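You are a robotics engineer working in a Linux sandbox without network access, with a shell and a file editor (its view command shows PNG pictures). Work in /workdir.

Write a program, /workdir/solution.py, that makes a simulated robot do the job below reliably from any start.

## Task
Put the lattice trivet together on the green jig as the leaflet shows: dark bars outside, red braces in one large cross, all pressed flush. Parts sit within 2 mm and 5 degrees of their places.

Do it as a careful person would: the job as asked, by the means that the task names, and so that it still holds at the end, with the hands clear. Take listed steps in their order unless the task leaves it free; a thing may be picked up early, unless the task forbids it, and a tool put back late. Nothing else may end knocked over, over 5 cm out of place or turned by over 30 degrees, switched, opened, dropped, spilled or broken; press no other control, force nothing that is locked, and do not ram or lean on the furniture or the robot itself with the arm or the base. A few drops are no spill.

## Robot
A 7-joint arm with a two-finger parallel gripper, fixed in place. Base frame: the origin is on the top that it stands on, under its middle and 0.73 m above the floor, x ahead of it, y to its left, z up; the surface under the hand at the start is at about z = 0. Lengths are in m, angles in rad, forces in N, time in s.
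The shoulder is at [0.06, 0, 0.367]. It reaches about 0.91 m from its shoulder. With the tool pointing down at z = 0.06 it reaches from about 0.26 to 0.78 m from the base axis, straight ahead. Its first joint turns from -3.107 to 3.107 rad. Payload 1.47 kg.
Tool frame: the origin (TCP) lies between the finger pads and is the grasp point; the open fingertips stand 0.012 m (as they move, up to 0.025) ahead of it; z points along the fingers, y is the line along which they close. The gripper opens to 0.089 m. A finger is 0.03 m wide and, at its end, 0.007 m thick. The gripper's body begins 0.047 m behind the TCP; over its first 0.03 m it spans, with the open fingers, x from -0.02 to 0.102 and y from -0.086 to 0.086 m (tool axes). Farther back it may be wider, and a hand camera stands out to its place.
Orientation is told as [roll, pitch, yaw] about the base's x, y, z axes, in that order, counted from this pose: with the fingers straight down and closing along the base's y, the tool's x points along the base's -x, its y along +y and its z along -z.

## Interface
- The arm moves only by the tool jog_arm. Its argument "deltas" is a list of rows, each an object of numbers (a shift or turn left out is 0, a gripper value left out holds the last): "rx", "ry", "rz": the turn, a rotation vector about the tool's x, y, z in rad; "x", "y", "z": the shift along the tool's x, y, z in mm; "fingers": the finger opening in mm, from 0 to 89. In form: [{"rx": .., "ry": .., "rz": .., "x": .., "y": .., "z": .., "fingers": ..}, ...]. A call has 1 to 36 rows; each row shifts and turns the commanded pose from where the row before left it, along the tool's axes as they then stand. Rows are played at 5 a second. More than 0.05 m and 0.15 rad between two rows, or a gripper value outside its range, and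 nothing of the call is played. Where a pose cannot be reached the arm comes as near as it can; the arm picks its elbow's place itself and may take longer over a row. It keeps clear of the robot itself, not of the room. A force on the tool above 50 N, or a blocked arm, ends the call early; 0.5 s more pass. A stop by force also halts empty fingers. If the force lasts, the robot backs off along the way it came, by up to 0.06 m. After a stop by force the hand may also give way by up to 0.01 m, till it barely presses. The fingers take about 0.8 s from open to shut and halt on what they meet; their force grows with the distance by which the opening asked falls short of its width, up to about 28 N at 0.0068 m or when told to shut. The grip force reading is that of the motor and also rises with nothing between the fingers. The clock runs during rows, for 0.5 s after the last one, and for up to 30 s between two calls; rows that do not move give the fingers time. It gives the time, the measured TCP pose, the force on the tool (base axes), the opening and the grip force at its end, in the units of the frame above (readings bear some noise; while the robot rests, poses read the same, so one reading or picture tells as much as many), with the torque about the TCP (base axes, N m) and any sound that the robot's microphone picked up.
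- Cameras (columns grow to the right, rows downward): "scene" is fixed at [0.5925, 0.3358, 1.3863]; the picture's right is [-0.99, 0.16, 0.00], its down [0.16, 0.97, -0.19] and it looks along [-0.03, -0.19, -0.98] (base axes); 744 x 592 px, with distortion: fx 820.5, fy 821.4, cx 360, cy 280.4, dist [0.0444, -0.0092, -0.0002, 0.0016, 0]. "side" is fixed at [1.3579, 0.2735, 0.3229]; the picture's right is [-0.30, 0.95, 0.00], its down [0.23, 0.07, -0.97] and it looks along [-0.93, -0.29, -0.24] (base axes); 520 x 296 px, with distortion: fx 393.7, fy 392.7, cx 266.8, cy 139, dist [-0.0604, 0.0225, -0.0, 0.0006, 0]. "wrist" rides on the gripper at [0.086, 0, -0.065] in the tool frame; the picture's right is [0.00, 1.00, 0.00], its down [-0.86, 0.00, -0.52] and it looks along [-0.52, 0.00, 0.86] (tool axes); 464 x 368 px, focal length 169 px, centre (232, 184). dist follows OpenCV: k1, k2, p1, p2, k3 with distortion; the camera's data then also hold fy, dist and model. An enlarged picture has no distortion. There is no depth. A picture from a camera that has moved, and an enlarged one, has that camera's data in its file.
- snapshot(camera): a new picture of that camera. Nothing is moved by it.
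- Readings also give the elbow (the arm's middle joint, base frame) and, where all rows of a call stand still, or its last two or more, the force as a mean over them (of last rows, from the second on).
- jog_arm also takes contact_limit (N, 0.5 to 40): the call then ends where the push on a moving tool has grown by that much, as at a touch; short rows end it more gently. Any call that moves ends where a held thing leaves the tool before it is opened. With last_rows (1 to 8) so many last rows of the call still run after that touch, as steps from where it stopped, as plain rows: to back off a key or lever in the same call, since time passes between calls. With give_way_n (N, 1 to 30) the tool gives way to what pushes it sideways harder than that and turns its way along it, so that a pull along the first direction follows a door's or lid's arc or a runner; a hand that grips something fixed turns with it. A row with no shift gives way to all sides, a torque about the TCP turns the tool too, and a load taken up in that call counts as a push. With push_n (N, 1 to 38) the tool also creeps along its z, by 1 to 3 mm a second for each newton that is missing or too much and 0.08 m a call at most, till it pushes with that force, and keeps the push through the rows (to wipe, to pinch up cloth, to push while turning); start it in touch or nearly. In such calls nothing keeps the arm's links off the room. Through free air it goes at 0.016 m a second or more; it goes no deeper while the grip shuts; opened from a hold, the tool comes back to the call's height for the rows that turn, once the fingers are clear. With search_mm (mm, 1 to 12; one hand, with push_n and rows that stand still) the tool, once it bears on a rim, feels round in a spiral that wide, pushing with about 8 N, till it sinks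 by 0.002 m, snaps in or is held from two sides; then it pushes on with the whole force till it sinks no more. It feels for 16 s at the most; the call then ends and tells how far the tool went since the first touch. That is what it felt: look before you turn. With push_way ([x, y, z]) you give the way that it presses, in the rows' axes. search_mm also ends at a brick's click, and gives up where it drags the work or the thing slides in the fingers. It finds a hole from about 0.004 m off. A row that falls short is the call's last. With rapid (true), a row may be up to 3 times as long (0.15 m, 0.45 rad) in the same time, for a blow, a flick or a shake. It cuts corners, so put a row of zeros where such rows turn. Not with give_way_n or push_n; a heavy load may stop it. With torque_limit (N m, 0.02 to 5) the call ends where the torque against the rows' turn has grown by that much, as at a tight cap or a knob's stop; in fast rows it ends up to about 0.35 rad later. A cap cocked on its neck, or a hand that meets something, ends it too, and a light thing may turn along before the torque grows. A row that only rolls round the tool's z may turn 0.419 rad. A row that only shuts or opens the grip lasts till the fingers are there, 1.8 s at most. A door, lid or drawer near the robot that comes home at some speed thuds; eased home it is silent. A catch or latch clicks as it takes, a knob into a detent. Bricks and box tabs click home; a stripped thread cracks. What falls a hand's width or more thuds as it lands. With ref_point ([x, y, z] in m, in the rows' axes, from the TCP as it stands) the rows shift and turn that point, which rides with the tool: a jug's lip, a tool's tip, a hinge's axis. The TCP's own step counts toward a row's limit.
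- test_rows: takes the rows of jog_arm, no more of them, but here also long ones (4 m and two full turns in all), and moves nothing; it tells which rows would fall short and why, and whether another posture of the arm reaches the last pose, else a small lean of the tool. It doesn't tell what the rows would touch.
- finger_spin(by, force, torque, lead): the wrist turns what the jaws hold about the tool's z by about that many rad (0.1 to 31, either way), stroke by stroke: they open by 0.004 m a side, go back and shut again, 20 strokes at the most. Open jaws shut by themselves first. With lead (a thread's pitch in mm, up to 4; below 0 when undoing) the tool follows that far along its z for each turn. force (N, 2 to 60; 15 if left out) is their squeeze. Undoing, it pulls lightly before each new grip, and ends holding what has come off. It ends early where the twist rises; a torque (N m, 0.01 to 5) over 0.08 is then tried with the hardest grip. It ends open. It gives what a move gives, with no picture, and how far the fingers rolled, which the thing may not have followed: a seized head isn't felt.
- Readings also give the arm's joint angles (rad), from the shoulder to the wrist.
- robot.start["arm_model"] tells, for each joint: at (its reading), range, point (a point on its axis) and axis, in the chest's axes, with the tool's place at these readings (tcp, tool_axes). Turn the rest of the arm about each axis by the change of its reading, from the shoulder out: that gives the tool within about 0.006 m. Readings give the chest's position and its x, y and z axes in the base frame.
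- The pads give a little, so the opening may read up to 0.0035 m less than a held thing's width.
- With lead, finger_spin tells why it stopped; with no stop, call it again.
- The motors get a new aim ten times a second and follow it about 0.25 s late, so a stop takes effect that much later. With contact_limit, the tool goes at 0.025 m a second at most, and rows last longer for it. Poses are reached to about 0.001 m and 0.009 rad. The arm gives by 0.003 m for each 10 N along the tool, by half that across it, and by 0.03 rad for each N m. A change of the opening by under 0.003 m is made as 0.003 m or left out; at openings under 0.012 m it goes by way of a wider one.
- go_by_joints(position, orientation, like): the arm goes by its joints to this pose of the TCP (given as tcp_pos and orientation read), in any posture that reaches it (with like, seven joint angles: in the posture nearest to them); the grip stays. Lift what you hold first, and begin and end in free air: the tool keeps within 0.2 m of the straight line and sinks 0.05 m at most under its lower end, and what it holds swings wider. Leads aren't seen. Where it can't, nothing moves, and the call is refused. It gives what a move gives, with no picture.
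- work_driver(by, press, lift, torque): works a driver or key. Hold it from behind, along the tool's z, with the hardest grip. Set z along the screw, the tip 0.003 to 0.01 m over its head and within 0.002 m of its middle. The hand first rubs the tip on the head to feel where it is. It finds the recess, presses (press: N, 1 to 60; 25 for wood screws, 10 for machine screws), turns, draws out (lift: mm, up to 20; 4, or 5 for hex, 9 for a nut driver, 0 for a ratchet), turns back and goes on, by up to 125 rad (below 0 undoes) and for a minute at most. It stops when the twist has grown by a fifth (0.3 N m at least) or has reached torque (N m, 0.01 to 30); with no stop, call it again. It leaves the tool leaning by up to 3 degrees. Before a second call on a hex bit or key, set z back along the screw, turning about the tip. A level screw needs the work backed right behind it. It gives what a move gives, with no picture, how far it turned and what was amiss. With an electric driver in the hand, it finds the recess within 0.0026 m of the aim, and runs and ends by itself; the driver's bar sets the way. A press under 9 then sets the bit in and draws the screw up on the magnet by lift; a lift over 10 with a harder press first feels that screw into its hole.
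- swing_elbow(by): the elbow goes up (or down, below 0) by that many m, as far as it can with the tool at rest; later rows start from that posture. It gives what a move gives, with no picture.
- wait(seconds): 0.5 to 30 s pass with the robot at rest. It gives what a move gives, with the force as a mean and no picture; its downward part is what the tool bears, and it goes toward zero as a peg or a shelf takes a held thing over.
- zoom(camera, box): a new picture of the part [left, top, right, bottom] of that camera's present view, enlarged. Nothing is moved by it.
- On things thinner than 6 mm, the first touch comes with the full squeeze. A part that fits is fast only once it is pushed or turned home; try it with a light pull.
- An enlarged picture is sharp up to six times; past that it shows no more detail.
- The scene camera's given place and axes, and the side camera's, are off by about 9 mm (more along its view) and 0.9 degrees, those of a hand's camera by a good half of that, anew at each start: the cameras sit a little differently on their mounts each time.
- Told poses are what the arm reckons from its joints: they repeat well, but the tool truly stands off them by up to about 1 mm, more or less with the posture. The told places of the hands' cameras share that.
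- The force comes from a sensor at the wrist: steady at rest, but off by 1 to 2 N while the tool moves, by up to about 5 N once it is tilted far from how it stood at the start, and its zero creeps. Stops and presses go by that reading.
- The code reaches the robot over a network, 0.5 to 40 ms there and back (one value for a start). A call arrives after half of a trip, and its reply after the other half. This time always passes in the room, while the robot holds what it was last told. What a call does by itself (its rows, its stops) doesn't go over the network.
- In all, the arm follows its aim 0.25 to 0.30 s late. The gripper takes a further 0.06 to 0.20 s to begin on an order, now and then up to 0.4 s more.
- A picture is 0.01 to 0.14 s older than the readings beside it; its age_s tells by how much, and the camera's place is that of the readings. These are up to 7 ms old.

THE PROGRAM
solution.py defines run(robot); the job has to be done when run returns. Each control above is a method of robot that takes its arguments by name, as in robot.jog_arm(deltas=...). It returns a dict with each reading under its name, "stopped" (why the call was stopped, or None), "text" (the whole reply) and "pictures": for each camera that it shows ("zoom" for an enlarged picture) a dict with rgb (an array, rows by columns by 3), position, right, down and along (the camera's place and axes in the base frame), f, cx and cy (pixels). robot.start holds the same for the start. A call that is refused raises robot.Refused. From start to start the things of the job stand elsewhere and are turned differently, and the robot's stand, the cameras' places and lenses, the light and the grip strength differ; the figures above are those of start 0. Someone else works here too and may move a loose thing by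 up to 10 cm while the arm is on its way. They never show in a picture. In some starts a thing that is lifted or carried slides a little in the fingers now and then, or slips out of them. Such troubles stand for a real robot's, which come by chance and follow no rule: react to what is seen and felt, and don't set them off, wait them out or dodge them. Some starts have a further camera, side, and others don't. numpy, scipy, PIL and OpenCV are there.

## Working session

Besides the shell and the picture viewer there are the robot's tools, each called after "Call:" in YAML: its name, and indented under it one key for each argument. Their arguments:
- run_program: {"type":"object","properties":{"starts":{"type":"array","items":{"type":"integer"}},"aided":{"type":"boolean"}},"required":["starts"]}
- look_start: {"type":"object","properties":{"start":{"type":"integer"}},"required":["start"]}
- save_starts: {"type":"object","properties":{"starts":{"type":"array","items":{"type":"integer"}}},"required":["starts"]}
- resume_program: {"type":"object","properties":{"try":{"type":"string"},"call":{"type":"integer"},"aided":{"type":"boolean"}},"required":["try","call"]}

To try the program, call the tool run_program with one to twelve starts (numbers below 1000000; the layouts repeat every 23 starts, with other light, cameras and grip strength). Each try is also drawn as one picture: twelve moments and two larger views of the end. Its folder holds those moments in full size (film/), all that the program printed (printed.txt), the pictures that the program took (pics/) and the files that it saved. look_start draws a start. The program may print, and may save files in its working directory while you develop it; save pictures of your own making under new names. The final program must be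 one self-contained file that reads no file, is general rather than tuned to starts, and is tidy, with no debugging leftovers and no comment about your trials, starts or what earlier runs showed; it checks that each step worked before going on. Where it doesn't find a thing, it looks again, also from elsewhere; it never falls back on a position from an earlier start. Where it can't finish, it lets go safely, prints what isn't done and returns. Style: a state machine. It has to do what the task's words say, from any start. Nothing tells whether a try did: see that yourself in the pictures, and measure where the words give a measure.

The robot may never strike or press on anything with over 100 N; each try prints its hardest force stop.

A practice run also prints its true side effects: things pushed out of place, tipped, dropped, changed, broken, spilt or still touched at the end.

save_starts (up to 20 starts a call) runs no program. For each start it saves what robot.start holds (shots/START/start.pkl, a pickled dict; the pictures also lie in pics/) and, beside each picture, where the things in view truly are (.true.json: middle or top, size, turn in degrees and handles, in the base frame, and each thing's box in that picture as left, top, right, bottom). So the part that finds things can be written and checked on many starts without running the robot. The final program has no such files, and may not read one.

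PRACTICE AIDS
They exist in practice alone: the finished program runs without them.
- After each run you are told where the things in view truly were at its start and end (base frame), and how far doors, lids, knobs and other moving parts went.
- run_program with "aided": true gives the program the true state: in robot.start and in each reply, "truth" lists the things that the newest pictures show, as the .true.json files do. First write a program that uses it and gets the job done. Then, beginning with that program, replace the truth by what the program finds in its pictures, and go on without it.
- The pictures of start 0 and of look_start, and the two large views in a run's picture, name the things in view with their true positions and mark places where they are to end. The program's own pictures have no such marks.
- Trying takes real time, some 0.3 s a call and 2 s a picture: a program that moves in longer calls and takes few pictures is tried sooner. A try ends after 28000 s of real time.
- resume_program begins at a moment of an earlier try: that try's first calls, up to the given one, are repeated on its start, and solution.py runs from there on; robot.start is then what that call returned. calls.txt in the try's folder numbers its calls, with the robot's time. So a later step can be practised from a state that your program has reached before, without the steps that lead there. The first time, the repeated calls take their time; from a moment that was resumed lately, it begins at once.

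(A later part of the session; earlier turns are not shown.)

```bash
cd /workdir && cat src/2_vision.py
```

```text
# ---------------------------------------------------------------- vision

BARE = ('table', 'green')
TABLE_TINT = np.exp([-0.135, 0.0, 0.135])
RED_KEY, GREEN_KEY = np.array([1.0, -1.0, 0.0]), np.array([0.0, 1.0, -1.0])


def told_camera_pose(picture):
    pose = np.eye(4)
    axes = np.c_[picture['right'], picture['down'], picture['along']]
    pose[:3, :3] = Rotation.from_matrix(axes).as_matrix()
    pose[:3, 3] = 1000 * np.asarray(picture['position'])
    return pose


def white_balance(rgb):
    """Gains that give the blue table top its usual tint."""
    pixels = cv2.blur(rgb.astype(np.float32), (5, 5)).reshape(-1, 3) + 4
    pixels = pixels[pixels[:, 1] > 50]
    blueness = np.log(pixels[:, 2] / pixels[:, 0]) + np.log(pixels[:, 2] / pixels[:, 1])
    table = np.median(pixels[blueness > np.percentile(blueness, 95) - 0.12], axis=0)
    return TABLE_TINT * table[1] / table


class View:
    """A picture with its camera; `carrier` is the pose that the camera is mounted on."""

    def __init__(self, picture, gains, carrier, mount, hand=()):
        self.raw, self.gains = picture['rgb'], gains
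        self.f = picture['f']
        self.centre = np.array([picture['cx'], picture['cy']]) - 0.5
        self.size = np.array(self.raw.shape[1::-1])
        self.carrier, self.mount, self.hand = carrier, mount, list(hand)

    @cached_property
    def rgb(self):
        return (self.raw * self.gains).astype(np.float32)

    @property
    def pose(self):
        return self.carrier @ self.mount

    @property
    def eye(self):
        return self.pose[:3, 3]

    def project(self, points):
        local = apply(inverse(self.pose), points)
        return self.centre + self.f * local[..., :2] / np.maximum(local[..., 2:], 1)

    def rays(self, pixels):
        rays = np.c_[(pixels - self.centre) / self.f, np.ones(len(pixels))] @ self.pose[:3, :3].T
        return rays / norm(rays)[:, None]

    def holds(self, points, border=4):
        pixels = self.project(points)
        return ((pixels > border) & (pixels < self.size - border)).all(-1)

    def sees(self, points, hidden=()):
        return self.holds(points) & (cast(self.hand + list(hidden), self.eye, points - self.eye)[0] > 1)

    def cover(self, bodies):
        """The pixels that the bodies take up."""
        mask = np.zeros(self.size[::-1], np.uint8)
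        for body in bodies:
            for solid in body.shape.solids:
                corners = apply(body.pose, solid.reshape(-1, 3))
                corners = corners[(corners - self.eye) @ self.pose[:3, 2] > 10]
                if len(corners) > 2:
                    hull = cv2.convexHull(np.round(16 * self.project(corners)).astype(np.int32))
                    cv2.fillConvexPoly(mask, hull, 1, shift=4)
        return mask > 0

    @cached_property
    def masks(self):
        """The pixels of each colour, by the logarithms of red and blue over green."""
        rgb = cv2.GaussianBlur(self.rgb, (0, 0), 0.9) + 3
        r, b = np.log(rgb[..., 0] / rgb[..., 1]), np.log(rgb[..., 2] / rgb[..., 1])
        blue = (r < -0.03) & (b > 0.03)
        bright = rgb[..., 1] / (np.median(rgb[blue, 1]) if blue.mean() > 0.02 else 105.0)
        green = (r + 0.4 * b < -0.15) & (b < -0.03) & (bright > 0.2)
        red = (r > 0.33) & (r + 0.55 * b > 0.29)
        shaded = (bright < 0.65) & (b > -0.18)
        return {'green': green, 'red': red,
                'table': (r + 0.4 * b < -0.03) & (r < 0.01) & ((b > 0.03) | shaded) & (bright > 0.22) & ~green,
                'white': (np.abs(r - 0.02) < 0.08) & (np.abs(b + 0.02) < 0.09) & (bright > 0.7),
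                'light': (b < -0.18) & (r > 0) & (r + 0.4 * b < 0.065) & (bright > 0.3),
                'dark': (r > 0.05) & (r + 0.6 * b > 0.025) & ~red & (bright < 1.25) & (rgb[..., 0] > 18)}

    def from_above(self, mask, grid, hidden=()):
        """A mask of this picture, read off at the points of a grid."""
        if hidden:
            mask = mask & ~cv2.dilate(self.cover(hidden).astype(np.uint8), np.ones((3, 3))).astype(bool)
        pixels = self.project(grid).astype(np.float32)
        return cv2.remap(mask.astype(np.float32), pixels, None, cv2.INTER_LINEAR) > 0.5


def share(views, points, colours, hidden=()):
    """Of the points that are in view, the share that shows one of the colours; nan if few are."""
    seen, shown = np.zeros((2, len(points)), bool)
    for view in views:
        here = view.sees(points, hidden)
        columns, rows = np.round(view.project(points[here])).astype(int).T
        shown[here] |= np.any([view.masks[colour][rows, columns] for colour in colours], axis=0)
        seen |= here
    return shown[seen].mean() if seen.mean() > 0.3 else np.nan


def ground_grid(middle, reach, step, z):
    steps = np.arange(-reach, reach, step)
    x, y = np.meshgrid(middle[0] + steps, middle[1] + steps)
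    return np.dstack([x, y, np.full_like(x, z)])


def best_rectangle(points, length, width, cell, headings):
    """The rectangle that holds most points: its middle, its heading and the count."""
    best = (None, None, -1)
    for heading in headings:
        axes = level(0, 0, 0, heading)[:2, :2]
        local = points @ axes
        low = local.min(0) - cell
        cells = np.round((local - low) / cell).astype(int)
        counts = np.zeros(cells.max(0) + 2, np.float32)
        np.add.at(counts, tuple(cells.T), 1)
        window = (int(width / cell) | 1, int(length / cell) | 1)
        sums = cv2.boxFilter(counts, -1, window, normalize=False, borderType=cv2.BORDER_CONSTANT)
        sums = cv2.GaussianBlur(sums, (0, 0), 1.5)
        if sums.max() > best[2]:
            peak = np.array(np.unravel_index(sums.argmax(), sums.shape))
            best = (axes @ (low + cell * peak), heading, sums.max())
    return best


def find_parts(views, colour, middle, reach, z, furniture, hidden):
    """Rough poses of the bars or braces of one colour that lie about a place."""
    cell = 1.5
    length = (PLAIN_BRACE if colour == 'red' else BAR).size[0]
    grid = ground_grid(middle, reach, cell, z)
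    mask = np.any([v.from_above(v.masks[colour], grid, v.hand + furniture + hidden) for v in views], axis=0)
    mask = cv2.morphologyEx(mask.astype(np.uint8), cv2.MORPH_OPEN, np.ones((3, 3)))
    count, labels = cv2.connectedComponents(cv2.dilate(mask, np.ones((11, 11))))
    least, found = 5.5 * length / cell ** 2, []
    for label in range(1, count):
        points = grid[(labels == label) & (mask > 0)][:, :2]
        while least < len(points) < 25 * least:
            place, heading, filled = best_rectangle(points, length, 14, cell, np.radians(np.arange(0, 180, 2)))
            along, across = np.abs((points - place) @ level(0, 0, 0, heading)[:2, :2]).T
            own = (along < length / 2 + 12) & (across < 13)
            if filled < least:
                break
            (x, y), sides, angle = cv2.minAreaRect(points[own].astype(np.float32))
            pose = level(x, y, z, np.radians(angle + 90 * (sides[1] > sides[0])))
            beside = np.array(list(product(np.linspace(-0.5, 0.5, 7) * length, range(16, 41, 6), [0])))
            bare = [share(views, apply(pose, side * beside), BARE, furniture) for side in (-1, 1)]
            if max(sides) > 0.6 * length and not np.less(bare, 0.25).any() and np.greater(bare, 0.4).any():
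                found.append(pose)
            points = points[~own]
    return found


def find_jig(view, z):
    """The jig's rough pose, from the largest green patch of its size."""
    grid = ground_grid(SHOULDER, 1000, 2.5, z)
    mask = view.from_above(view.masks['green'], grid, view.hand).astype(np.uint8)
    count, labels = cv2.connectedComponents(cv2.morphologyEx(mask, cv2.MORPH_OPEN, np.ones((5, 5))))
    for label in sorted(range(1, count), key=lambda k: -(labels == k).sum()):
        (x, y), sides, angle = cv2.minAreaRect(grid[labels == label][:, :2].astype(np.float32))
        if np.all(np.abs(np.sort(sides) - np.sort(PLATE[:2])) < 25):
            return level(x, y, z, np.radians(angle + 90 * (sides[1] > sides[0])))
    return None


def find_leaflet(views, jig, z):
    """The leaflet's pose, from the line beside the jig where the table gives way to white paper."""
    cell = 2.5
    grid = ground_grid(jig.place, 560, cell, z)
    paper, table = (np.any([v.from_above(v.masks[colour], grid, v.hand) for v in views], axis=0)
                    for colour in ('white', 'table'))
    paper &= ~table
    best = (0, None)
    for side, skew in product((0, np.pi), np.radians(np.arange(-14, 14.1, 1))):
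        base = level(*jig.place[:2], z, heading_of(jig.pose) + side + skew)
        x, y = np.meshgrid(np.arange(-400, 400, cell), np.arange(110, 400, cell))
        spots = (apply(base, np.dstack([x, y, 0 * x])) - grid[0, 0])[..., :2].astype(np.float32) / cell
        white, blue = (cv2.blur(cv2.remap(m.astype(np.float32), spots, None, cv2.INTER_LINEAR), (1, 3))
                       for m in (paper, table))
        edge = cv2.blur(white[4:] * blue[:-4], (int(LEAFLET_WIDTH / cell), 1), borderType=cv2.BORDER_CONSTANT)
        row, column = np.unravel_index(edge.argmax(), edge.shape)
        if edge.max() > best[0]:
            best = (edge.max(), base @ frame((x[0, column], y[row + 2, 0], 0)))
    return Body(LEAFLET, best[1]) if best[0] > 0.55 else None


def trace_edges(view, body, others, reach, outline_only):
    """Look across each visible edge of a body for steps in the picture.

    Gives the edge points, the directions in which they are measured, and for each
    point the three clearest steps: their offsets and their strengths.
    """
    eye, bodies = view.eye, [body] + others + view.hand
    points = apply(body.pose, body.shape.points)
    tangents = body.shape.tangents @ body.pose[:3, :3].T
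    across = np.cross(points - eye, tangents)
    keep = view.holds(points, 6) & (norm(across) > 0.3 * norm(points - eye))
    points, tangents, across = points[keep], tangents[keep], across[keep] / norm(across[keep])[:, None]
    if len(points) == 0:
        return None
    depth = norm(points - eye)
    (run_a, normal_a, hit_a), (run_b, normal_b, hit_b) = (
        cast(bodies, eye, (points + side * across - eye) / depth[:, None]) for side in (0.03, -0.03))
    bare = np.array([other.colour in ('green', 'other') for other in others], bool)
    bare = np.r_[False, bare, np.zeros(len(view.hand), bool), True]
    outline = ((hit_a == 0) & bare[hit_b]) | ((hit_b == 0) & bare[hit_a])
    step = (hit_a != hit_b) | ((normal_a * normal_b).sum(1) < 0.95) | (np.abs(run_a - run_b) > 2)
    keep = (np.abs(np.minimum(run_a, run_b) - depth) < 0.3) & (outline if outline_only else step)
    if not keep.any():
        return None
    points, tangents, across, outline = points[keep], tangents[keep], across[keep], outline[keep]
    inward = np.where(hit_a[keep] == 0, 1, -1)[:, None]

    pixel = np.median(depth[keep]) / view.f
    count = int(np.ceil(reach / pixel)) + 3
    offsets = pixel * np.arange(-count, count + 1)
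    spots = (points[:, None, None] + tangents[:, None, None] * np.linspace(-1, 1, 5)[:, None, None]
             + across[:, None, None] * offsets[:, None])
    pixels = view.project(spots).astype(np.float32).reshape(len(points), -1, 2)
    strips = cv2.remap(view.rgb, pixels, None, cv2.INTER_LINEAR, borderMode=cv2.BORDER_REPLICATE)
    slope = gaussian_filter1d(strips.reshape(len(points), 5, -1, 3).mean(1), 1.0, axis=1, order=1)
    key = GREEN_KEY if body.colour == 'green' else RED_KEY
    strength = np.where(outline[:, None], inward * (slope @ key), 0.5 * norm(slope))

    before, here, after = strength[:, 1:-3], strength[:, 2:-2], strength[:, 3:-1]
    peaks = np.where((here >= before) & (here > after) & (here > 0.9), here, 0)
    exact = offsets[2:-2] + 0.5 * pixel * (before - after) / np.minimum(before - 2 * here + after, -1e-6)
    order = np.argsort(-peaks, axis=1)[:, :3]
    return points, across, np.take_along_axis(exact, order, 1), np.take_along_axis(peaks, order, 1)


def twist_rows(pose, points, directions):
    """How points move along their directions when a pose shifts and turns about its own axes."""
    directions = directions @ pose[:3, :3]
    return np.c_[directions, np.cross(apply(inverse(pose), points), directions)]


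def fit(views, bodies, others, spread, reaches, mount_spread=None):
    """Move the bodies as one till their edges lie on those in the pictures.

    `spread` tells how far their pose may be off, as shifts and turns about the axes
    of the first; `reaches` how far to search in each pass. With `mount_spread` the
    camera's mount is fitted too. Gives the share of edge points that found an edge.
    """
    prior = 1 / np.maximum(np.r_[spread, mount_spread or np.zeros(6)], 1e-5) ** 2
    total, support = np.zeros(12), 0.0
    for reach in reaches:
        rows, offsets, strengths = [], [], []
        for view, body in product(views, bodies):
            traced = trace_edges(view, body, [b for b in bodies if b is not body] + others, reach, reach > 1.3)
            if traced:
                points, across, offset, strength = traced
                rows.append(np.c_[twist_rows(bodies[0].pose, points, across), -twist_rows(view.pose, points, across)])
                offsets.append(offset)
                strengths.append(strength)
        if sum(map(len, rows)) < 12:
            return 0.0
        rows, offsets, strengths = np.vstack(rows), np.vstack(offsets), np.vstack(strengths)
        index, change = np.arange(len(rows)), np.zeros(12)
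        for width in reach * np.array([0.8, 0.6, 0.45, 0.35, 0.25, 0.2]):
            misses = offsets - (rows @ change)[:, None]
            choice = (np.sqrt(strengths) / (1 + (misses / width) ** 2)).argmax(1)
            miss, seen = misses[index, choice], strengths[index, choice] > 0
            weight = seen / (1 + (miss / width) ** 2) ** 2 * min(1, 60 / len(rows)) / 0.15 ** 2
            change += np.linalg.solve((rows.T * weight) @ rows + np.diag(prior),
                                      rows.T @ (weight * miss) - prior * (total + change))
        support = np.mean(seen & (np.abs(miss) < max(0.45, reach / 3)))
        total += change
        motion = bodies[0].pose @ frame(change[:3], change[3:6]) @ inverse(bodies[0].pose)
        for body in bodies:
            body.pose = motion @ body.pose
        for view in views:
            view.mount = view.mount @ frame(change[6:9], change[9:])
    return support


def mismatch(views, body, others):
    """The area about a body where its colour and its outline disagree, as a share of its own."""
    wrong = area = 0.0
    for view in views:
        own, scale = view.cover([body]), norm(body.place - view.eye) / view.f
        near = cv2.dilate(own.astype(np.uint8), np.ones((2 * int(2.5 / scale) + 1,) * 2)) > 0
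        free, coloured = ~view.cover(view.hand), view.masks[body.colour]
        in_front = [other for other in others if other.colour != 'green' and other.place[2] > body.place[2] - 5]
        missing = own & ~coloured & (view.masks['table'] | view.masks['green'] | ~view.cover(in_front))
        spare = near & ~own & coloured & ~view.cover([other for other in others if other.colour == body.colour])
        differs = ((missing | spare) & free).astype(np.uint8)
        wrong += cv2.morphologyEx(differs, cv2.MORPH_OPEN, np.ones((3, 3))).sum() * scale ** 2
        area += (own & free).sum() * scale ** 2
    return wrong / area if area > 60 else 1.0


def lying_spread(pose, shift, turn):
    """A spread for `fit` that lets a part slide and turn on what it lies on."""
    upright = np.abs(pose[2, :3])
    return np.r_[shift * (1 - upright) + 0.5 * upright, 0.003 * (1 - upright) + turn * upright]


def identify(views, rough, others, ground):
    """Tell a part's shape and which side is up. Gives the fitted part, or None if it is unclear."""
    kinds = [(BAR, k) for k in range(4)]
    if rough.colour == 'red':
        kinds = [(PLAIN_BRACE, 0), (PLAIN_BRACE, 1)] + [(NOTCHED_BRACE, k) for k in range(4)]
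    rated = []
    for shape, quarters in kinds:
        pose = rough.flat @ frame(turn=(quarters * np.pi / 2, 0, 0))
        pose[2, 3] = ground + shape.size[2 - quarters % 2] / 2
        part = Body(shape, pose, rough.colour, True)
        support = fit(views, [part], others, lying_spread(pose, 8, 0.1), (8, 5, 3, 1.5, 1, 0.8))
        rated.append((mismatch(views, part, others) + 0.15 * (1 - support), part))
    (best, part), (second, _) = sorted(rated, key=lambda entry: entry[0])[:2]
    print('    id', part.colour, part.place.round(1), np.array([r[0] for r in rated]))  # DEV
    return part if best < 0.13 and second - best > 0.018 else None
```

```bash
cd /workdir && cat src/3_arm.py src/4_bench.py
```

```text
# ---------------------------------------------------------------- the arm

ROLL_LIMIT = 2.55


class Setback(Exception):
    """A step has not worked."""


def polar(pose):
    """A tool pose as radius, azimuth, height, roll of the wrist and two angles of lean."""
    x, y = pose[:2, 3] - SHOULDER[:2]
    azimuth = np.arctan2(y, x)
    local = level(0, 0, 0, -azimuth) @ pose
    lean = np.cross((0, 0, -1), local[:3, 2])
    lean *= np.arccos(np.clip(-local[2, 2], -1, 1)) / max(norm(lean), 1e-9)
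    return np.array([np.hypot(x, y), azimuth, pose[2, 3], heading_of(frame(turn=-lean) @ local), *lean[:2]])


def from_polar(radius, azimuth, z, roll=0.0, lean_x=0.0, lean_y=0.0):
    turned = level(*SHOULDER[:2], 0, azimuth)
    return turned @ frame((radius, 0, z), (lean_x, lean_y, 0)) @ level(0, 0, 0, roll) @ DOWN


def in_reach(pose):
    """Whether the wrist's roll and its distance from the shoulder allow a tool pose."""
    axis = pose[:3, 2]
    outward = (pose[:3, 3] - SHOULDER) * (1, 1, 0)
    outward -= axis * (outward @ axis)
    wrist = pose[:3, 3] - 247 * axis - 76 * outward / norm(outward)
    return abs(polar(pose)[3]) < ROLL_LIMIT and 124 < norm(wrist - SHOULDER) < 640


def straight(start, end, step):
    """Poses on the straight way between two, a row apart."""
    turn = turn_of(inverse(start) @ end)
    count = int(np.ceil(max(norm(end[:3, 3] - start[:3, 3]) / step, norm(turn) / 0.14, 1e-9)))
    return [shifted(start @ frame(turn=t * turn), t * (end[:3, 3] - start[:3, 3]))
            for t in np.arange(1, count + 1) / count]


def rows_along(start, path):
    steps = [inverse(a) @ b for a, b in zip([start] + path, path)]
    return [dict(zip(('x', 'y', 'z', 'rx', 'ry', 'rz'), map(float, np.r_[step[:3, 3], turn_of(step)])))
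            for step in steps]


class Arm:
    """The robot's controls in mm and poses; `aim` is the commanded pose and `pose` the measured one."""

    def __init__(self, robot):
        self.robot = robot
        self.read(robot.start)
        self.aim, self.opening = self.pose, self.width
        self.told_mount = inverse(self.pose) @ told_camera_pose(robot.start['pictures']['wrist'])
        self.mount, self.scene_error = self.told_mount, np.eye(4)
        self.first_pictures = robot.start['pictures']
        self.gains = {name: white_balance(picture['rgb']) for name, picture in self.first_pictures.items()}

    def read(self, reply):
        self.pose = frame(1000 * np.asarray(reply['tcp_pos']))
        self.pose[:3, :3] = Rotation.from_euler('xyz', reply['orientation']).as_matrix() * (-1, 1, -1)
        self.force = np.asarray(reply['wrist_force'], float)
        self.width = 1000 * reply['width']
        self.joints = np.asarray(reply['joint angles'])
        self.stopped = reply['stopped']

    def move(self, *poses, step=40.0, opening=None, rest=2, **limits):
        """Go through the poses on straight lines; tells whether the way was gone to its end."""
        path = [self.aim]
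        for pose in poses:
            path += straight(path[-1], pose, step)
        path = path[1:] + path[-1:] * rest
        self.opening = self.opening if opening is None else opening
        for first in range(0, len(path), 36):
            part = path[first:first + 36]
            rows = [dict(row, fingers=float(self.opening)) for row in rows_along(self.aim, part)]
            self.read(self.robot.jog_arm(deltas=rows, **limits))
            if self.stopped:
                fine = [p for a, b in zip([self.aim] + part, part) for p in straight(a, b, 0.5)]
                self.aim = min(fine, key=lambda pose: self.gap(pose))
                if self.gap(self.aim) > 4:
                    self.aim = self.pose
                return False
            self.aim = part[-1]
        return True

    def gap(self, pose):
        off = inverse(self.pose) @ pose
        return norm(off[:3, 3]) + 100 * norm(turn_of(off))

    def travel(self, *poses, **options):
        """A move through free air that has to arrive."""
        arrived = self.move(*poses, **options)
        gap = self.gap(self.aim)
        if gap > 2:
            self.aim = self.pose
        if not arrived or gap > 10:
            raise Setback(f'the arm did not arrive ({self.stopped})')

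    def settle(self, pose):
        """Correct the pose finely. The motors ignore small steps, so the way leads over a detour."""
        aim = pose @ inverse(self.pose) @ self.aim
        self.travel(shifted(aim, (0, 0, 4)) @ frame(turn=(0.03, 0, 0)), aim, step=2.0)

    def set_fingers(self, opening):
        self.move(opening=opening, rest=4)

    def try_out(self, path):
        """Whether the arm can follow a whole path, and whether it gets to the last pose."""
        marks = [path[i] for i in np.unique(np.linspace(0, len(path) - 1, 34).round().astype(int))]
        try:
            verdict = self.robot.test_rows(deltas=rows_along(self.aim, marks))['text'].split('(')[0]
        except self.robot.Refused:
            return False, True
        fine = 'fall short' not in verdict
        return fine, fine or str(len(marks)) not in re.findall(r'\d+', verdict)

    def straighten(self, pose):
        """Go to a pose high in the air with the elbow upright."""
        _, azimuth, _, roll, _, _ = polar(pose)
        orientation = Rotation.from_matrix(pose[:3, :3] * (-1, 1, -1)).as_euler('xyz')
        try:
            self.read(self.robot.go_by_joints(position=list(pose[:3, 3] / 1000), orientation=list(orientation),
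                                              like=[azimuth, -0.3, 0, 1.7, 0, 1.0, -roll]))
        except self.robot.Refused as refusal:
            raise Setback(f'the arm cannot change its posture ({refusal})')
        self.aim = pose if self.gap(pose) < 3 else self.pose

    def lens(self, camera, pose=None):
        """A camera's whole view, without a new picture."""
        return self.view(camera, self.first_pictures[camera], self.pose if pose is None else pose)

    def view(self, camera, picture, pose):
        if camera == 'scene':
            return View(picture, self.gains[camera], self.scene_error, told_camera_pose(picture))
        width = round(self.width)
        hand = [Body(finger_shape(width, 1.5), pose), Body(palm_shape(width), pose)]
        return View(picture, self.gains[camera], pose, self.mount, hand)

    def look(self, camera, points=None, border=12.0):
        """A picture that is enlarged about the points, with a border in mm."""
        lens = self.lens(camera)
        middle, size = lens.size / 2, lens.size
        if points is not None:
            pixels = np.clip(lens.project(points), 0, lens.size)
            extent = np.ptp(pixels, axis=0) + 2 * border * lens.f / norm(points - lens.eye).min()
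            size = lens.size * np.clip((extent / lens.size).max(), 1 / 6, 1)
            middle = np.clip((pixels.min(0) + pixels.max(0)) / 2, size / 2, lens.size - size / 2)
        corners = np.clip(np.r_[middle - size / 2, middle + size / 2], 0, np.tile(lens.size, 2))
        picture = self.robot.zoom(camera=camera, box=[float(c) for c in corners])['pictures']['zoom']
        if camera == 'wrist':
            self.pose = self.pose.copy()
            self.pose[:3, :3] = (told_camera_pose(picture) @ inverse(self.told_mount))[:3, :3]
        return self.view(camera, picture, self.pose)


# ---------------------------------------------------------------- what is on the bench

COLOURS = ('dark', 'light', 'red')
TRAVEL_OPENING = 24.0
HIGH = 350.0


def square(middle, reach, z=0.0):
    return np.array([(middle[0] + x, middle[1] + y, z) for x in (-reach, reach) for y in (-reach, reach)])


def stretch(body, start, end):
    """The corners of a body's box between two places along it."""
    _, width, height = body.shape.size / 2
    return apply(body.pose, box(start, end, -width, width, -height, height).reshape(-1, 3))


def sweep(stops, step):
    """Poses a row apart on a way that runs through polar stops."""
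    path = []
    for a, b in zip(stops, stops[1:]):
        change = b - a
        length = norm(change[:3] * (1, max(a[0], b[0]), 1))
        count = int(np.ceil(max(length / step, (abs(change[1] + change[3]) + norm(change[4:])) / 0.13) - 1e-6))
        path += [from_polar(*(a + change * (i + 1) / count)) for i in range(count)]
    return path


class Bench:
    """Finds the jig, the leaflet and the parts, and moves the hand among them."""

    def __init__(self, arm):
        self.arm = arm
        self.jig = None
        self.furniture = [Body(STAND, np.eye(4))]
        self.loose, self.placed = [], []
        self.scene_views = []
        self.parkings = 0

    @property
    def ground(self):
        return self.jig.place[2] - PLATE[2]

    def solids(self, without=None):
        return [body for body in [self.jig] + self.placed + self.loose if body is not without]

    def obstacles(self, without=None):
        return self.solids(without) + self.furniture

    def over_jig(self, z, roll=0.0, back=0.0):
        radius, azimuth = polar(self.jig.pose @ DOWN)[:2]
        return from_polar(radius, azimuth, z, roll) @ frame((-back, 0, 0))

    def route(self, goal, held=None, then=()):
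        """A free way to a pose, as low as the things on the bench allow; `held` is in the tool frame."""
        opening = max(round(self.arm.width), TRAVEL_OPENING)

        def movers(pose):
            return hand_at(pose, opening) + ([held.at(pose @ held.pose)] if held else [])

        def is_free(pose):
            return in_reach(pose) and clearance(movers(pose), self.furniture) > 5

        if not is_free(goal):
            return None
        floor = self.ground + PLATE[2] + HEIGHT + (9 if held else 13)
        start, end, hub = polar(self.arm.aim), polar(goal), polar(self.over_jig(0))
        for height in (0, 120, 190, 270, HIGH):
            a, b = start.copy(), end.copy()
            a[2] = max(height, a[2] + max(0, floor - lowest(movers(self.arm.aim))))
            b[2] = max(height, b[2] + max(0, floor - lowest(movers(goal))))
            over = [np.r_[hub[:2], max(a[2], b[2]), roll, 0, 0] for roll in (a[3], b[3])]
            for stops in ([], [np.r_[b[:3], a[3], b[4:]]], [np.r_[a[:3], b[3], a[4:]]], over):
                stops = [a, *stops, b]
                across = sweep(stops, 30 if held else 40)
                if all(is_free(pose) and lowest(movers(pose)) > floor - 3 for pose in across):
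                    up, down = sweep([start, a], 20), sweep([b, end], 20)
                    path = up + up[-1:] + across + across[-1:] * bool(down) + down + [goal]
                    follows, arrives = self.arm.try_out(path + list(then))
                    if follows or not arrives:
                        return path if follows else None
        return None

    def go(self, goal, held=None):
        path = self.route(goal, held)
        if path is None:
            raise Setback('there is no free way')
        self.arm.travel(*path, step=45.0)

    def find_jig_from_afar(self):
        arm = self.arm
        radius, azimuth, _, roll, _, _ = polar(arm.pose)
        arm.travel(from_polar(radius, azimuth, HIGH, roll))
        for swing in (0.0, 0.5, -0.5, 1.0):
            if swing:
                arm.straighten(from_polar(330, azimuth + swing, HIGH))
            self.scene_views = [arm.look('scene')]
            pose = find_jig(self.scene_views[0], PLATE[2])
            if pose is not None:
                self.jig = Body(JIG, pose, 'green')
                return
        raise Setback('the jig is not in sight')

    def measure_jig(self):
        """Feel the jig's height, then fit its pose and the hand camera's mount to views from all round."""
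        arm = self.arm
        arm.straighten(self.over_jig(HIGH, back=40))
        arm.travel(self.over_jig(200, back=40), opening=TRAVEL_OPENING)
        view = arm.look('wrist')
        view.gains = arm.gains['wrist'] = white_balance(view.raw)
        pose = find_jig(view, self.jig.place[2])
        if pose is None:
            raise Setback('the hand camera does not see the jig')
        self.jig.pose = pose
        arm.travel(self.over_jig(PLATE[2] + tip_length(0) + 18), opening=0.0)
        if arm.move(shifted(arm.aim, (0, 0, -33)), step=1.0, rest=0, contact_limit=4):
            raise Setback('the jig was not felt')
        self.jig.pose[2, 3] = arm.pose[2, 3] - tip_length(0)
        views = []
        for roll, z in ((0.0, 150), (1.5, 120), (-1.5, 120)):
            arm.travel(shifted(arm.aim, (0, 0, 20)), self.over_jig(z, roll, back=20), opening=TRAVEL_OPENING)
            views += [arm.look('wrist', square(apply(self.jig.pose, (x, y, 0)), 40, self.jig.place[2]))
                      for x in (-80, 80) for y in (-70, 70)]
        support = fit(views, [self.jig], [], (10, 10, 0.1, 0.001, 0.001, 0.05), (10, 6, 3, 2, 1.2, 0.8, 0.8),
                      (5, 5, 5, 0.015, 0.015, 0.015))
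        print('    jig', support, self.jig.place, turn_of(self.jig.pose), (views[0].mount - arm.told_mount)[:3, 3], turn_of(inverse(arm.told_mount) @ views[0].mount))  # DEV
        if support < 0.4:
            raise Setback('the jig does not match its pictures')
        arm.mount = views[0].mount

    def align_scene_camera(self):
        """Correct the fixed camera by the jig, and find the leaflet in its pictures."""
        arm = self.arm
        radius, azimuth = polar(self.over_jig(0))[:2]
        arm.travel(self.over_jig(HIGH))
        for swing in (0.7, -0.7):
            arm.travel(*sweep([polar(arm.aim), np.array([300, azimuth + swing, HIGH, 0, 0, 0])], 40), step=45.0)
            self.scene_views.append(arm.look('scene'))
        poses = [pose for pose in (find_jig(view, self.jig.place[2]) for view in self.scene_views) if pose is not None]
        seen = self.jig.at(poses[-1])
        if abs(wrap(heading_of(seen.pose) - heading_of(self.jig.pose))) > np.pi / 2:
            seen.pose = seen.pose @ level(0, 0, 0, np.pi)
        s = fit(self.scene_views, [seen], [], (8, 8, 12, 0.008, 0.008, 0.03), (8, 5, 3, 2, 2))
        print('    scene', s, seen.place - self.jig.place, turn_of(inverse(seen.pose) @ self.jig.pose))  # DEV
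        arm.scene_error = self.jig.pose @ inverse(seen.pose) @ arm.scene_error
        for view in self.scene_views:
            view.carrier = arm.scene_error
        leaflet = find_leaflet(self.scene_views, self.jig, self.ground)
        if leaflet is None:
            raise Setback('the leaflet is not in sight')
        self.furniture += [leaflet, Body(BEHIND_LEAFLET, leaflet.pose)]

    def note_parts(self, views, middle, reach):
        """Forget the parts that the views show to be gone and add those that are new."""
        def is_gone(part):
            half = 0.4 * part.shape.size[0]
            spots = [(x, y, 0) for x in np.linspace(-half, half, 9) for y in range(-10, 11, 4)]
            return share(views, apply(part.flat, spots), BARE) > 0.85

        def is_same(part, pose):
            along, across, _ = np.abs(apply(inverse(part.flat), pose[:3, 3]))
            return along < 0.3 * part.shape.size[0] and across < 11

        self.loose = [part for part in self.loose if not is_gone(part)]
        for colour in COLOURS:
            for pose in find_parts(views, colour, middle, reach, self.ground + HEIGHT / 2, self.furniture[:2], [self.jig]):
                if not any(part.colour == colour and is_same(part, pose) for part in self.loose):
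                    self.loose.append(Body(PLAIN_BRACE if colour == 'red' else BAR, pose, colour))

    def survey(self):
        """Move the arm aside, each time to another place, and look over the bench with the fixed camera."""
        radius, azimuth = polar(self.over_jig(0))[:2]
        leaflet_side = np.sign(wrap(polar(self.furniture[1].pose @ DOWN)[1] - azimuth))
        swing = (-0.9, 0.7, -0.4, 0.3)[self.parkings % 4] * leaflet_side
        self.parkings += 1
        self.go(from_polar(300, np.clip(azimuth + swing, -1.9, 1.9), HIGH))
        self.scene_views = [self.arm.look('scene', square(self.jig.place + (x, y, 0), 250))
                            for x in (-250, 250) for y in (-250, 250)]
        self.note_parts(self.scene_views, self.jig.place, 560)

    def side_view(self, part, tried):
        """The way to a pose from which the hand camera sees a part's side."""
        arm, options = self.arm, []
        now, azimuth = polar(arm.aim), polar(part.flat @ DOWN)[1]
        tangent = np.array([np.sin(azimuth), -np.cos(azimuth), 0])
        for eighths, side, along, lean in product(range(8), (-100, 100, -70, 70), (0, -45, 45), (0, 0.3, 0.6, -0.4)):
            eye = apply(part.flat, (along, side, 150))
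            pose = frame(turn=lean * tangent) @ level(0, 0, 0, heading_of(part.pose) + eighths * np.pi / 4) @ DOWN
            pose[:3, 3] = eye - pose[:3, :3] @ arm.mount[:3, 3]
            if in_reach(pose):
                radius, _, _, roll, _, _ = polar(pose)
                cost = (15 * abs(roll - now[3]) + 10 * abs(roll) + 25 * bool(eighths % 4) + 0.3 * abs(along) - abs(side)
                        + 100 * abs(lean) + max(0, 270 - radius) + sum(max(0, 150 - norm(eye - old)) for old in tried))
                options.append((cost, pose))
        points = apply(part.pose, part.shape.points[::3])
        for most_hidden in (0.1, 0.5):
            for _, pose in sorted(options, key=lambda option: option[0]):
                lens = arm.lens('wrist', pose)
                hidden = cast(self.solids(part) + self.furniture[:2], lens.eye, points - lens.eye)[0] < 1
                if lens.sees(points).all() and hidden.mean() < most_hidden:
                    path = self.route(pose)
                    if path:
                        return path
        raise Setback('a part cannot be seen from the side')

    def close_ups(self, part):
        half = part.shape.size[0] / 2
        ends = [(-half, 0), (0, half)] if part.shape is BAR else [(-half, half)]
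        return [self.arm.look('wrist', stretch(part, *end), 16) for end in ends]

    def inspect(self, part):
        """Look at a part from the side. Gives it with its true shape and pose, or None."""
        tried = []
        while len(tried) < 3:
            self.arm.travel(*self.side_view(part, tried), step=45.0, opening=TRAVEL_OPENING)
            views = self.close_ups(part) + [self.arm.look('wrist', square(part.place, 100))]
            tried.append(views[0].eye)
            self.note_parts(views, part.place, 170)
            if part not in self.loose:
                return None
            for other in self.loose:
                if other is not part and not other.known and clearance([part], [other], 60) < 60:
                    self.refit(views, other, 8)
            found = identify(views, part, self.solids(part), self.ground)
            if found:
                self.loose[self.loose.index(part)] = found
                return found
        self.loose.remove(part)
        return None

    def refit(self, views, part, reach):
        """Bring a loose part's pose up to date, if the views show it near where it was."""
        moved, others = part.at(part.pose), self.solids(part)
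        reaches = [r for r in (8, 5, 3, 1.5, 1, 0.8) if r <= reach]
        support = fit(views, [moved], others, lying_spread(part.pose, reach, 0.01 * reach), reaches)
        wrong = mismatch(views, moved, others)
        print('    refit', part.colour, round(support, 2), round(wrong, 3), moved.place - part.place)  # DEV
        if support < 0.35 or wrong > 0.2:
            return False
        part.pose = moved.pose
        return True
```

```bash
cd /workdir && cat src/5_hand.py src/6_job.py dev_c.py dev_common.py build.py lib.py show.py
```

```text
# ---------------------------------------------------------------- taking and setting down

APPROACH = 34.0
HALF_TURN = level(0, 0, 0, np.pi)


@dataclass
class Grasp:
    pose: np.ndarray
    opening: float
    path: list


def breadth(part):
    """How wide a lying part is."""
    return np.ptp(apply(inverse(part.flat), part.corners)[:, 1])


class Handler:
    """Takes parts off the bench and keeps track of the one in the fingers."""

    def __init__(self, arm, bench):
        self.arm, self.bench = arm, bench
        self.held = None

    @property
    def carried(self):
        return self.held.at(self.arm.pose @ self.held.pose)

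    def grasp_poses(self, part, depth):
        """Poses and openings that would grip a part, the plainest first."""
        top, bottom = part.corners[:, 2].max(), part.corners[:, 2].min()
        shifts = (0, -52, 52, -26, 26, -70, 70, -86, 86) if part.shape is BAR else (0, -8, 8, -16, 16)
        pitches, rolls = np.arange(-5, 6) * 0.13, np.arange(-4, 5) * 0.095
        options = [(0.15 * abs(shift) + 80 * abs(pitch) + 150 * abs(roll) + 40 * bool(pitch or roll) + 12 - play,
                    shift, pitch, roll, play)
                   for shift, pitch, roll, play in product(shifts, pitches, rolls, (12, 8, 5))]
        for _, shift, pitch, roll, play in sorted(options):
            opening = round(breadth(part)) + play
            axes = part.flat @ frame((shift, 0, top - 5 - part.place[2]), (roll, 0, 0)) @ frame(turn=(0, pitch, 0))
            dip = 15 * abs(axes[2, 0]) + (opening / 2 + 7) * abs(axes[2, 1])
            sink = min(depth - 5 + dip, (top - 5 - dip - bottom - 1.5) / axes[2, 2])
            poses = [axes @ flip @ DOWN @ frame((0, 0, sink - tip_length(opening))) for flip in (np.eye(4), HALF_TURN)]
            for pose in sorted(filter(in_reach, poses), key=lambda pose: abs(polar(pose)[3])):
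                yield pose, opening

    def has_room(self, pose, opening, part):
        hand = hand_at(pose, opening)
        return clearance(hand, self.bench.solids(part), 2) > 1.5 and clearance(hand, self.bench.furniture, 5) > 4

    def plan_grasp(self, part, depth):
        refusals = 0
        for pose, opening in self.grasp_poses(part, depth):
            if self.has_room(pose, opening, part):
                path = self.bench.route(pose @ frame((0, 0, -APPROACH)), then=[pose])
                if path:
                    return Grasp(pose, opening, path)
                refusals += 1
                if refusals > 60:
                    break
        return None

    def take(self, part, grasp):
        """Go over a part, make sure that it still lies there, grip it and lift it."""
        arm, bench = self.arm, self.bench
        arm.travel(*grasp.path, step=45.0, opening=grasp.opening)
        views = bench.close_ups(part)
        relative = inverse(part.flat) @ grasp.pose
        if not bench.refit(views, part, 5):
            part.known = False
            raise Setback('the part is not where it was')
        pose = part.flat @ relative
        arm.settle(pose @ frame((0, 0, -16)))
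        if not arm.move(arm.aim @ frame((0, 0, 16)), step=2.0, contact_limit=6):
            arm.move(arm.aim @ frame((0, 0, -APPROACH)))
            part.known = False
            raise Setback('the fingers met something on their way down')
        arm.move(opening=0.0, rest=1)
        if abs(arm.width - breadth(part)) > 4.5:
            arm.set_fingers(grasp.opening)
            arm.move(arm.aim @ frame((0, 0, -APPROACH)))
            part.known = False
            raise Setback('the fingers did not close on the part')
        bench.loose.remove(part)
        self.held = part.at(between_fingers(inverse(arm.pose) @ part.pose))
        arm.move(shifted(arm.aim, (0, 0, 6)), shifted(arm.aim, (0, 0, 36)), step=6.0)
        self.measure_held(bench.close_ups(self.carried))

    def measure_held(self, views):
        part, others = self.carried, self.bench.solids()
        spread = np.r_[np.abs(self.held.pose[:3, :3].T) @ (3, 0.7, 3), np.abs(self.held.pose[:3, :3].T) @ (0.01, 0.05, 0.01)]
        support = fit(views, [part], others, spread, (4, 2, 1.2, 0.8, 0.8))
        wrong = mismatch(views, part, others)
        new = inverse(self.arm.pose) @ part.pose
        print('    held', round(support, 2), round(wrong, 3), new[:3, 3], 'd', (new - self.held.pose)[:3, 3], 1000 * turn_of(new @ inverse(self.held.pose)))  # DEV
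        self.held.pose = new


def between_fingers(pose):
    """Where a part at this pose in the tool frame comes to be once the fingers have closed on it."""
    normal = pose[:3, np.abs(pose[1, :3]).argmax()]
    turn = np.cross(normal * np.sign(normal[1]), (0, 1, 0))
    squared = frame(turn=turn * np.arcsin(norm(turn)) / max(norm(turn), 1e-9)) @ pose
    squared[:3, 3] = pose[:3, 3] * (1, 0, 1)
    return squared


# ---------------------------------------------------------------- the job

@dataclass
class Step:
    name: str
    part: Body
    entry: float
    depth: float


def leaflet_steps():
    """The parts in the leaflet's order: each in the jig's frame, with the height at which it
    enters its place and how far the fingers may reach down its sides."""
    steps = []
    for layer, heading, side_up, entry, depth in (('lower', 0, np.eye(4), 6, 10), ('upper', np.pi / 2, DOWN, HEIGHT, 7.5)):
        for colour, line in zip(('dark', 'dark', 'light', 'light'), LINES[[0, 3, 1, 2]]):
            pose = level(0, 0, HEIGHT / 2, heading) @ frame((0, line, 0)) @ side_up
            steps.append(Step(f'{layer} {colour} bar', Body(BAR, pose, colour), entry, depth))
    for name, heading, side_up in (('lower', np.pi / 4, np.eye(4)), ('upper', -np.pi / 4, DOWN)):
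        pose = level(0, 0, HEIGHT / 2, heading) @ side_up
        steps.append(Step(f'{name} middle brace', Body(NOTCHED_BRACE, pose, 'red'), HEIGHT, 6.5))
    for x, y in product((-PITCH, PITCH), repeat=2):
        pose = level(x, y, HEIGHT / 2, np.arctan2(y, x))
        steps.append(Step('corner brace', Body(PLAIN_BRACE, pose, 'red'), HEIGHT, 6.5))
    return steps


def is_kind(part, wanted):
    upright = part.pose[2, 2] * wanted.pose[2, 2]
    return (part.known and part.colour == wanted.colour and part.shape is wanted.shape
            and (abs(upright) if part.shape is PLAIN_BRACE else upright) > 0.9)


def run(robot):
    t0=time.time(); robot=Spy(robot); arm=Arm(robot); b=Bench(arm); h=Handler(arm,b)
    try:
        b.find_jig_from_afar(); b.measure_jig(); b.align_scene_camera(); b.survey()
        steps=leaflet_steps()
        for step in steps[:6]:
            checkpoint(robot,arm=arm,bench=b)
            print('STEP',step.name)
            while True:
                c=[p for p in b.loose if is_kind(p,step.part)]
                if c: break
                c=[p for p in b.loose if not p.known and p.colour==step.part.colour]
                b.inspect(min(c,key=lambda p:norm(p.place-b.jig.place)))
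            p=c[0]; g=h.plan_grasp(p,step.depth); print('grasp',polar(g.pose),g.opening,(inverse(p.flat)@g.pose)[:3,3])
            h.take(p,g)
            T=b.jig.pose@step.part.pose
            flip=min((np.eye(4),HALF_TURN),key=lambda f:abs(polar(T@f@inverse(h.held.pose))[3]))
            b.go(shifted(T@flip@inverse(h.held.pose),(0,0,step.entry+5)),h.held)
            for k in range(2):
                part=h.carried
                views=[arm.look('wrist',stretch(h.carried,*e),22) for e in (((20,98),(-30,30)) if h.held.pose[0,0]>0 else ((-98,-20),(-30,30)))]+[arm.look('wrist')]
                h.measure_held(views)
                group=[x.at(x.pose) for x in [b.jig]+b.placed]
                s=fit(views,group,[h.carried]+b.loose,(1.5,1.5,0.7,0.002,0.002,0.003),(2,1.2,0.8,0.8))
                d=inverse(b.jig.pose)@group[0].pose; print('    group',round(s,2),d[:3,3],1000*turn_of(d))
                T=group[0].pose@step.part.pose@flip
                e=inverse(T)@h.carried.pose; print('    err',e[:3,3],1000*turn_of(e))
                if k==0: arm.settle(shifted(T@inverse(h.held.pose),(0,0,step.entry+5)))
            seat=(T@inverse(h.held.pose))[2,3]
            for lim in (4,10,20):
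                arm.move(shifted(arm.aim,(0,0,seat-8-arm.aim[2,3])),step=1.0,contact_limit=lim)
                print('  above seat',arm.pose[2,3]-seat,'aim',arm.aim[2,3]-seat)
            arm.set_fingers(22.); arm.travel(shifted(arm.aim,(0,0,50)))
            q=step.part.at(b.jig.pose@step.part.pose); b.placed.append(q); b.close_ups(q)
    except Exception: say(traceback.format_exc()[-900:])
    save_log()
    say('time',time.time()-t0,'cpu',time.process_time(),'calls',robot.n,'pics',robot.pics,'t',robot.t)


# ======== DEV
import pickle, time, io, base64, zlib, traceback
np.set_printoptions(precision=3, suppress=True, linewidth=200)
SHAPES = dict(BAR=BAR, PLAIN_BRACE=PLAIN_BRACE, NOTCHED_BRACE=NOTCHED_BRACE, JIG=JIG, LEAFLET=LEAFLET, STAND=STAND, BEHIND_LEAFLET=BEHIND_LEAFLET)
import builtins
_out = open('log.txt', 'w')
def print(*a, **k): builtins.print(*a, file=_out, flush=True)
def say(*a): print(*a); builtins.print(*a)
def freeze(o):
    if isinstance(o, Shape): return ('@shape', next((k for k, v in SHAPES.items() if v is o), 'BAR'))
    if isinstance(o, Body): return ('@body', freeze(o.shape), o.pose, o.colour, o.known)
    if isinstance(o, list): return [freeze(x) for x in o if not isinstance(x, View)]
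    if isinstance(o, dict): return {k: freeze(x) for k, x in o.items()}
    return o if isinstance(o, (np.ndarray, int, float, str, type(None), np.floating, np.integer)) else '@skip'
def thaw(o):
    if isinstance(o, tuple): return SHAPES[o[1]] if o[0] == '@shape' else Body(thaw(o[1]), *o[2:])
    if isinstance(o, list): return [thaw(x) for x in o]
    if isinstance(o, dict): return {k: thaw(x) for k, x in o.items() if not (isinstance(x, str) and x == '@skip')}
    return o
CHECK = {}
def checkpoint(robot, **objs):
    CHECK[robot.n] = {k: freeze({a: b for a, b in vars(o).items() if a not in ('first_pictures', 'steps')}) for k, o in objs.items()}
    print('CHECKPOINT', robot.n)
class Spy:
    def __init__(s, robot, verbose=True):
        s.r = robot; s.start = robot.start; s.Refused = robot.Refused; s.n = 0; s.verbose = verbose; s.pics = 0; s.t = 0
    def __getattr__(s, name):
        def call(**kw):
            s.n += 1
            r = getattr(s.r, name)(**kw)
            if name == 'zoom': s.pics += 1
            if 'tcp_pos' in r: s.t = r['time_s']
            if s.verbose and name == 'test_rows' and 'fall short' in r['text']: print('   #%d test' % s.n, r['text'][:200].replace('\n', ' | '))
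            if s.verbose and 'tcp_pos' in r:
                extra = {k: v for k, v in kw.items() if k not in ('deltas', 'like', 'position', 'orientation')}
                snd = {k: v for k, v in r.items() if k not in ('stopped', 'text', 'time_s', 'tcp_pos', 'orientation', 'wrist_force', 'moment', 'width', 'grasp_force', 'joint angles', 'elbow', 'chest position', 'chest axes', 'pictures') and 'joints allow' not in k}
                print('   #%d %s n%d' % (s.n, name[:3], len(kw.get('deltas', []))), extra or '', (1000 * np.array(r['tcp_pos'])).round(1), 'F', r['wrist_force'], 'w', round(1000 * r['width'], 1), 'M', r['moment'], 't', r['time_s'], r['stopped'] or '', snd or '')
            return r
        return call
LOG = []
_look = Arm.look
def look(self, camera, *a, **k):
    v = _look(self, camera, *a, **k)
    LOG.append(dict(cam=camera, n=self.robot.n, jpg=cv2.imencode('.png', v.raw)[1], gains=v.gains, f=v.f, cx=v.centre[0] + .5, cy=v.centre[1] + .5, carrier=v.carrier.copy(), mount=v.mount.copy(), w=round(self.width)))
    return v
Arm.look = look
def save_log(): pickle.dump(LOG, open('log.pkl', 'wb')); pickle.dump(CHECK, open('check.pkl', 'wb'))
import glob,sys
s=''.join(open(f).read() for f in sorted(glob.glob('/workdir/src/[1-8]_*.py')))
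if len(sys.argv)>1: s+=open('/workdir/dev_common.py').read()+''.join(open(f).read() for f in sys.argv[1:])
open('/workdir/solution.py','w').write(s.rstrip()+'\n'); compile(s,'s','exec'); print(len(s.split('\n')),'lines')
import glob,pickle,time,sys
exec(''.join(open(f).read() for f in sorted(glob.glob('/workdir/src/[1-8]_*.py'))))
from mont import mont
np.set_printoptions(precision=3,suppress=True,linewidth=170)
def draw(view,bodies,others=(),text=''):
    im=np.clip(view.rgb[:,:,::-1],0,255).astype(np.uint8).copy()
    for b in bodies:
        t=trace_edges(view,b,[o for o in list(bodies)+list(others) if o is not b],1.0,False)
        if t:
            for p in view.project(t[0]): cv2.circle(im,tuple(np.round(p*16).astype(int)),14,(0,255,255),-1,shift=4)
    cv2.putText(im,text,(3,14),0,0.5,(255,255,255),1); return im
def load(run):
    d=f'/workdir/runs/{run}'; d=d if glob.glob(d) else sorted(glob.glob(d+'*'))[0]; V=[]
    for p in pickle.load(open(d+'/log.pkl','rb')):
        p['rgb']=cv2.imdecode(p['jpg'],1); T=p['carrier']
        hand=[Body(finger_shape(p['w'],1.5),T),Body(palm_shape(p['w']),T)] if p['cam']=='wrist' else []
        v=View(p,p['gains'],T,p['mount'],hand); v.n=p['n']; v.cam=p['cam']; v.info=p; V.append(v)
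    return V
def bgr(v,text=''):
    im=np.clip(v.rgb[:,:,::-1],0,255).astype(np.uint8).copy(); cv2.putText(im,text,(3,14),0,0.5,(0,255,255),1); return im
exec(open('/workdir/lib.py').read())
V=load(sys.argv[1]); idx=eval(sys.argv[4])
mont([bgr(V[i],f'{i} #{V[i].n}') for i in idx],'/workdir/pics/a.png',int(sys.argv[2]),float(sys.argv[3]))
```

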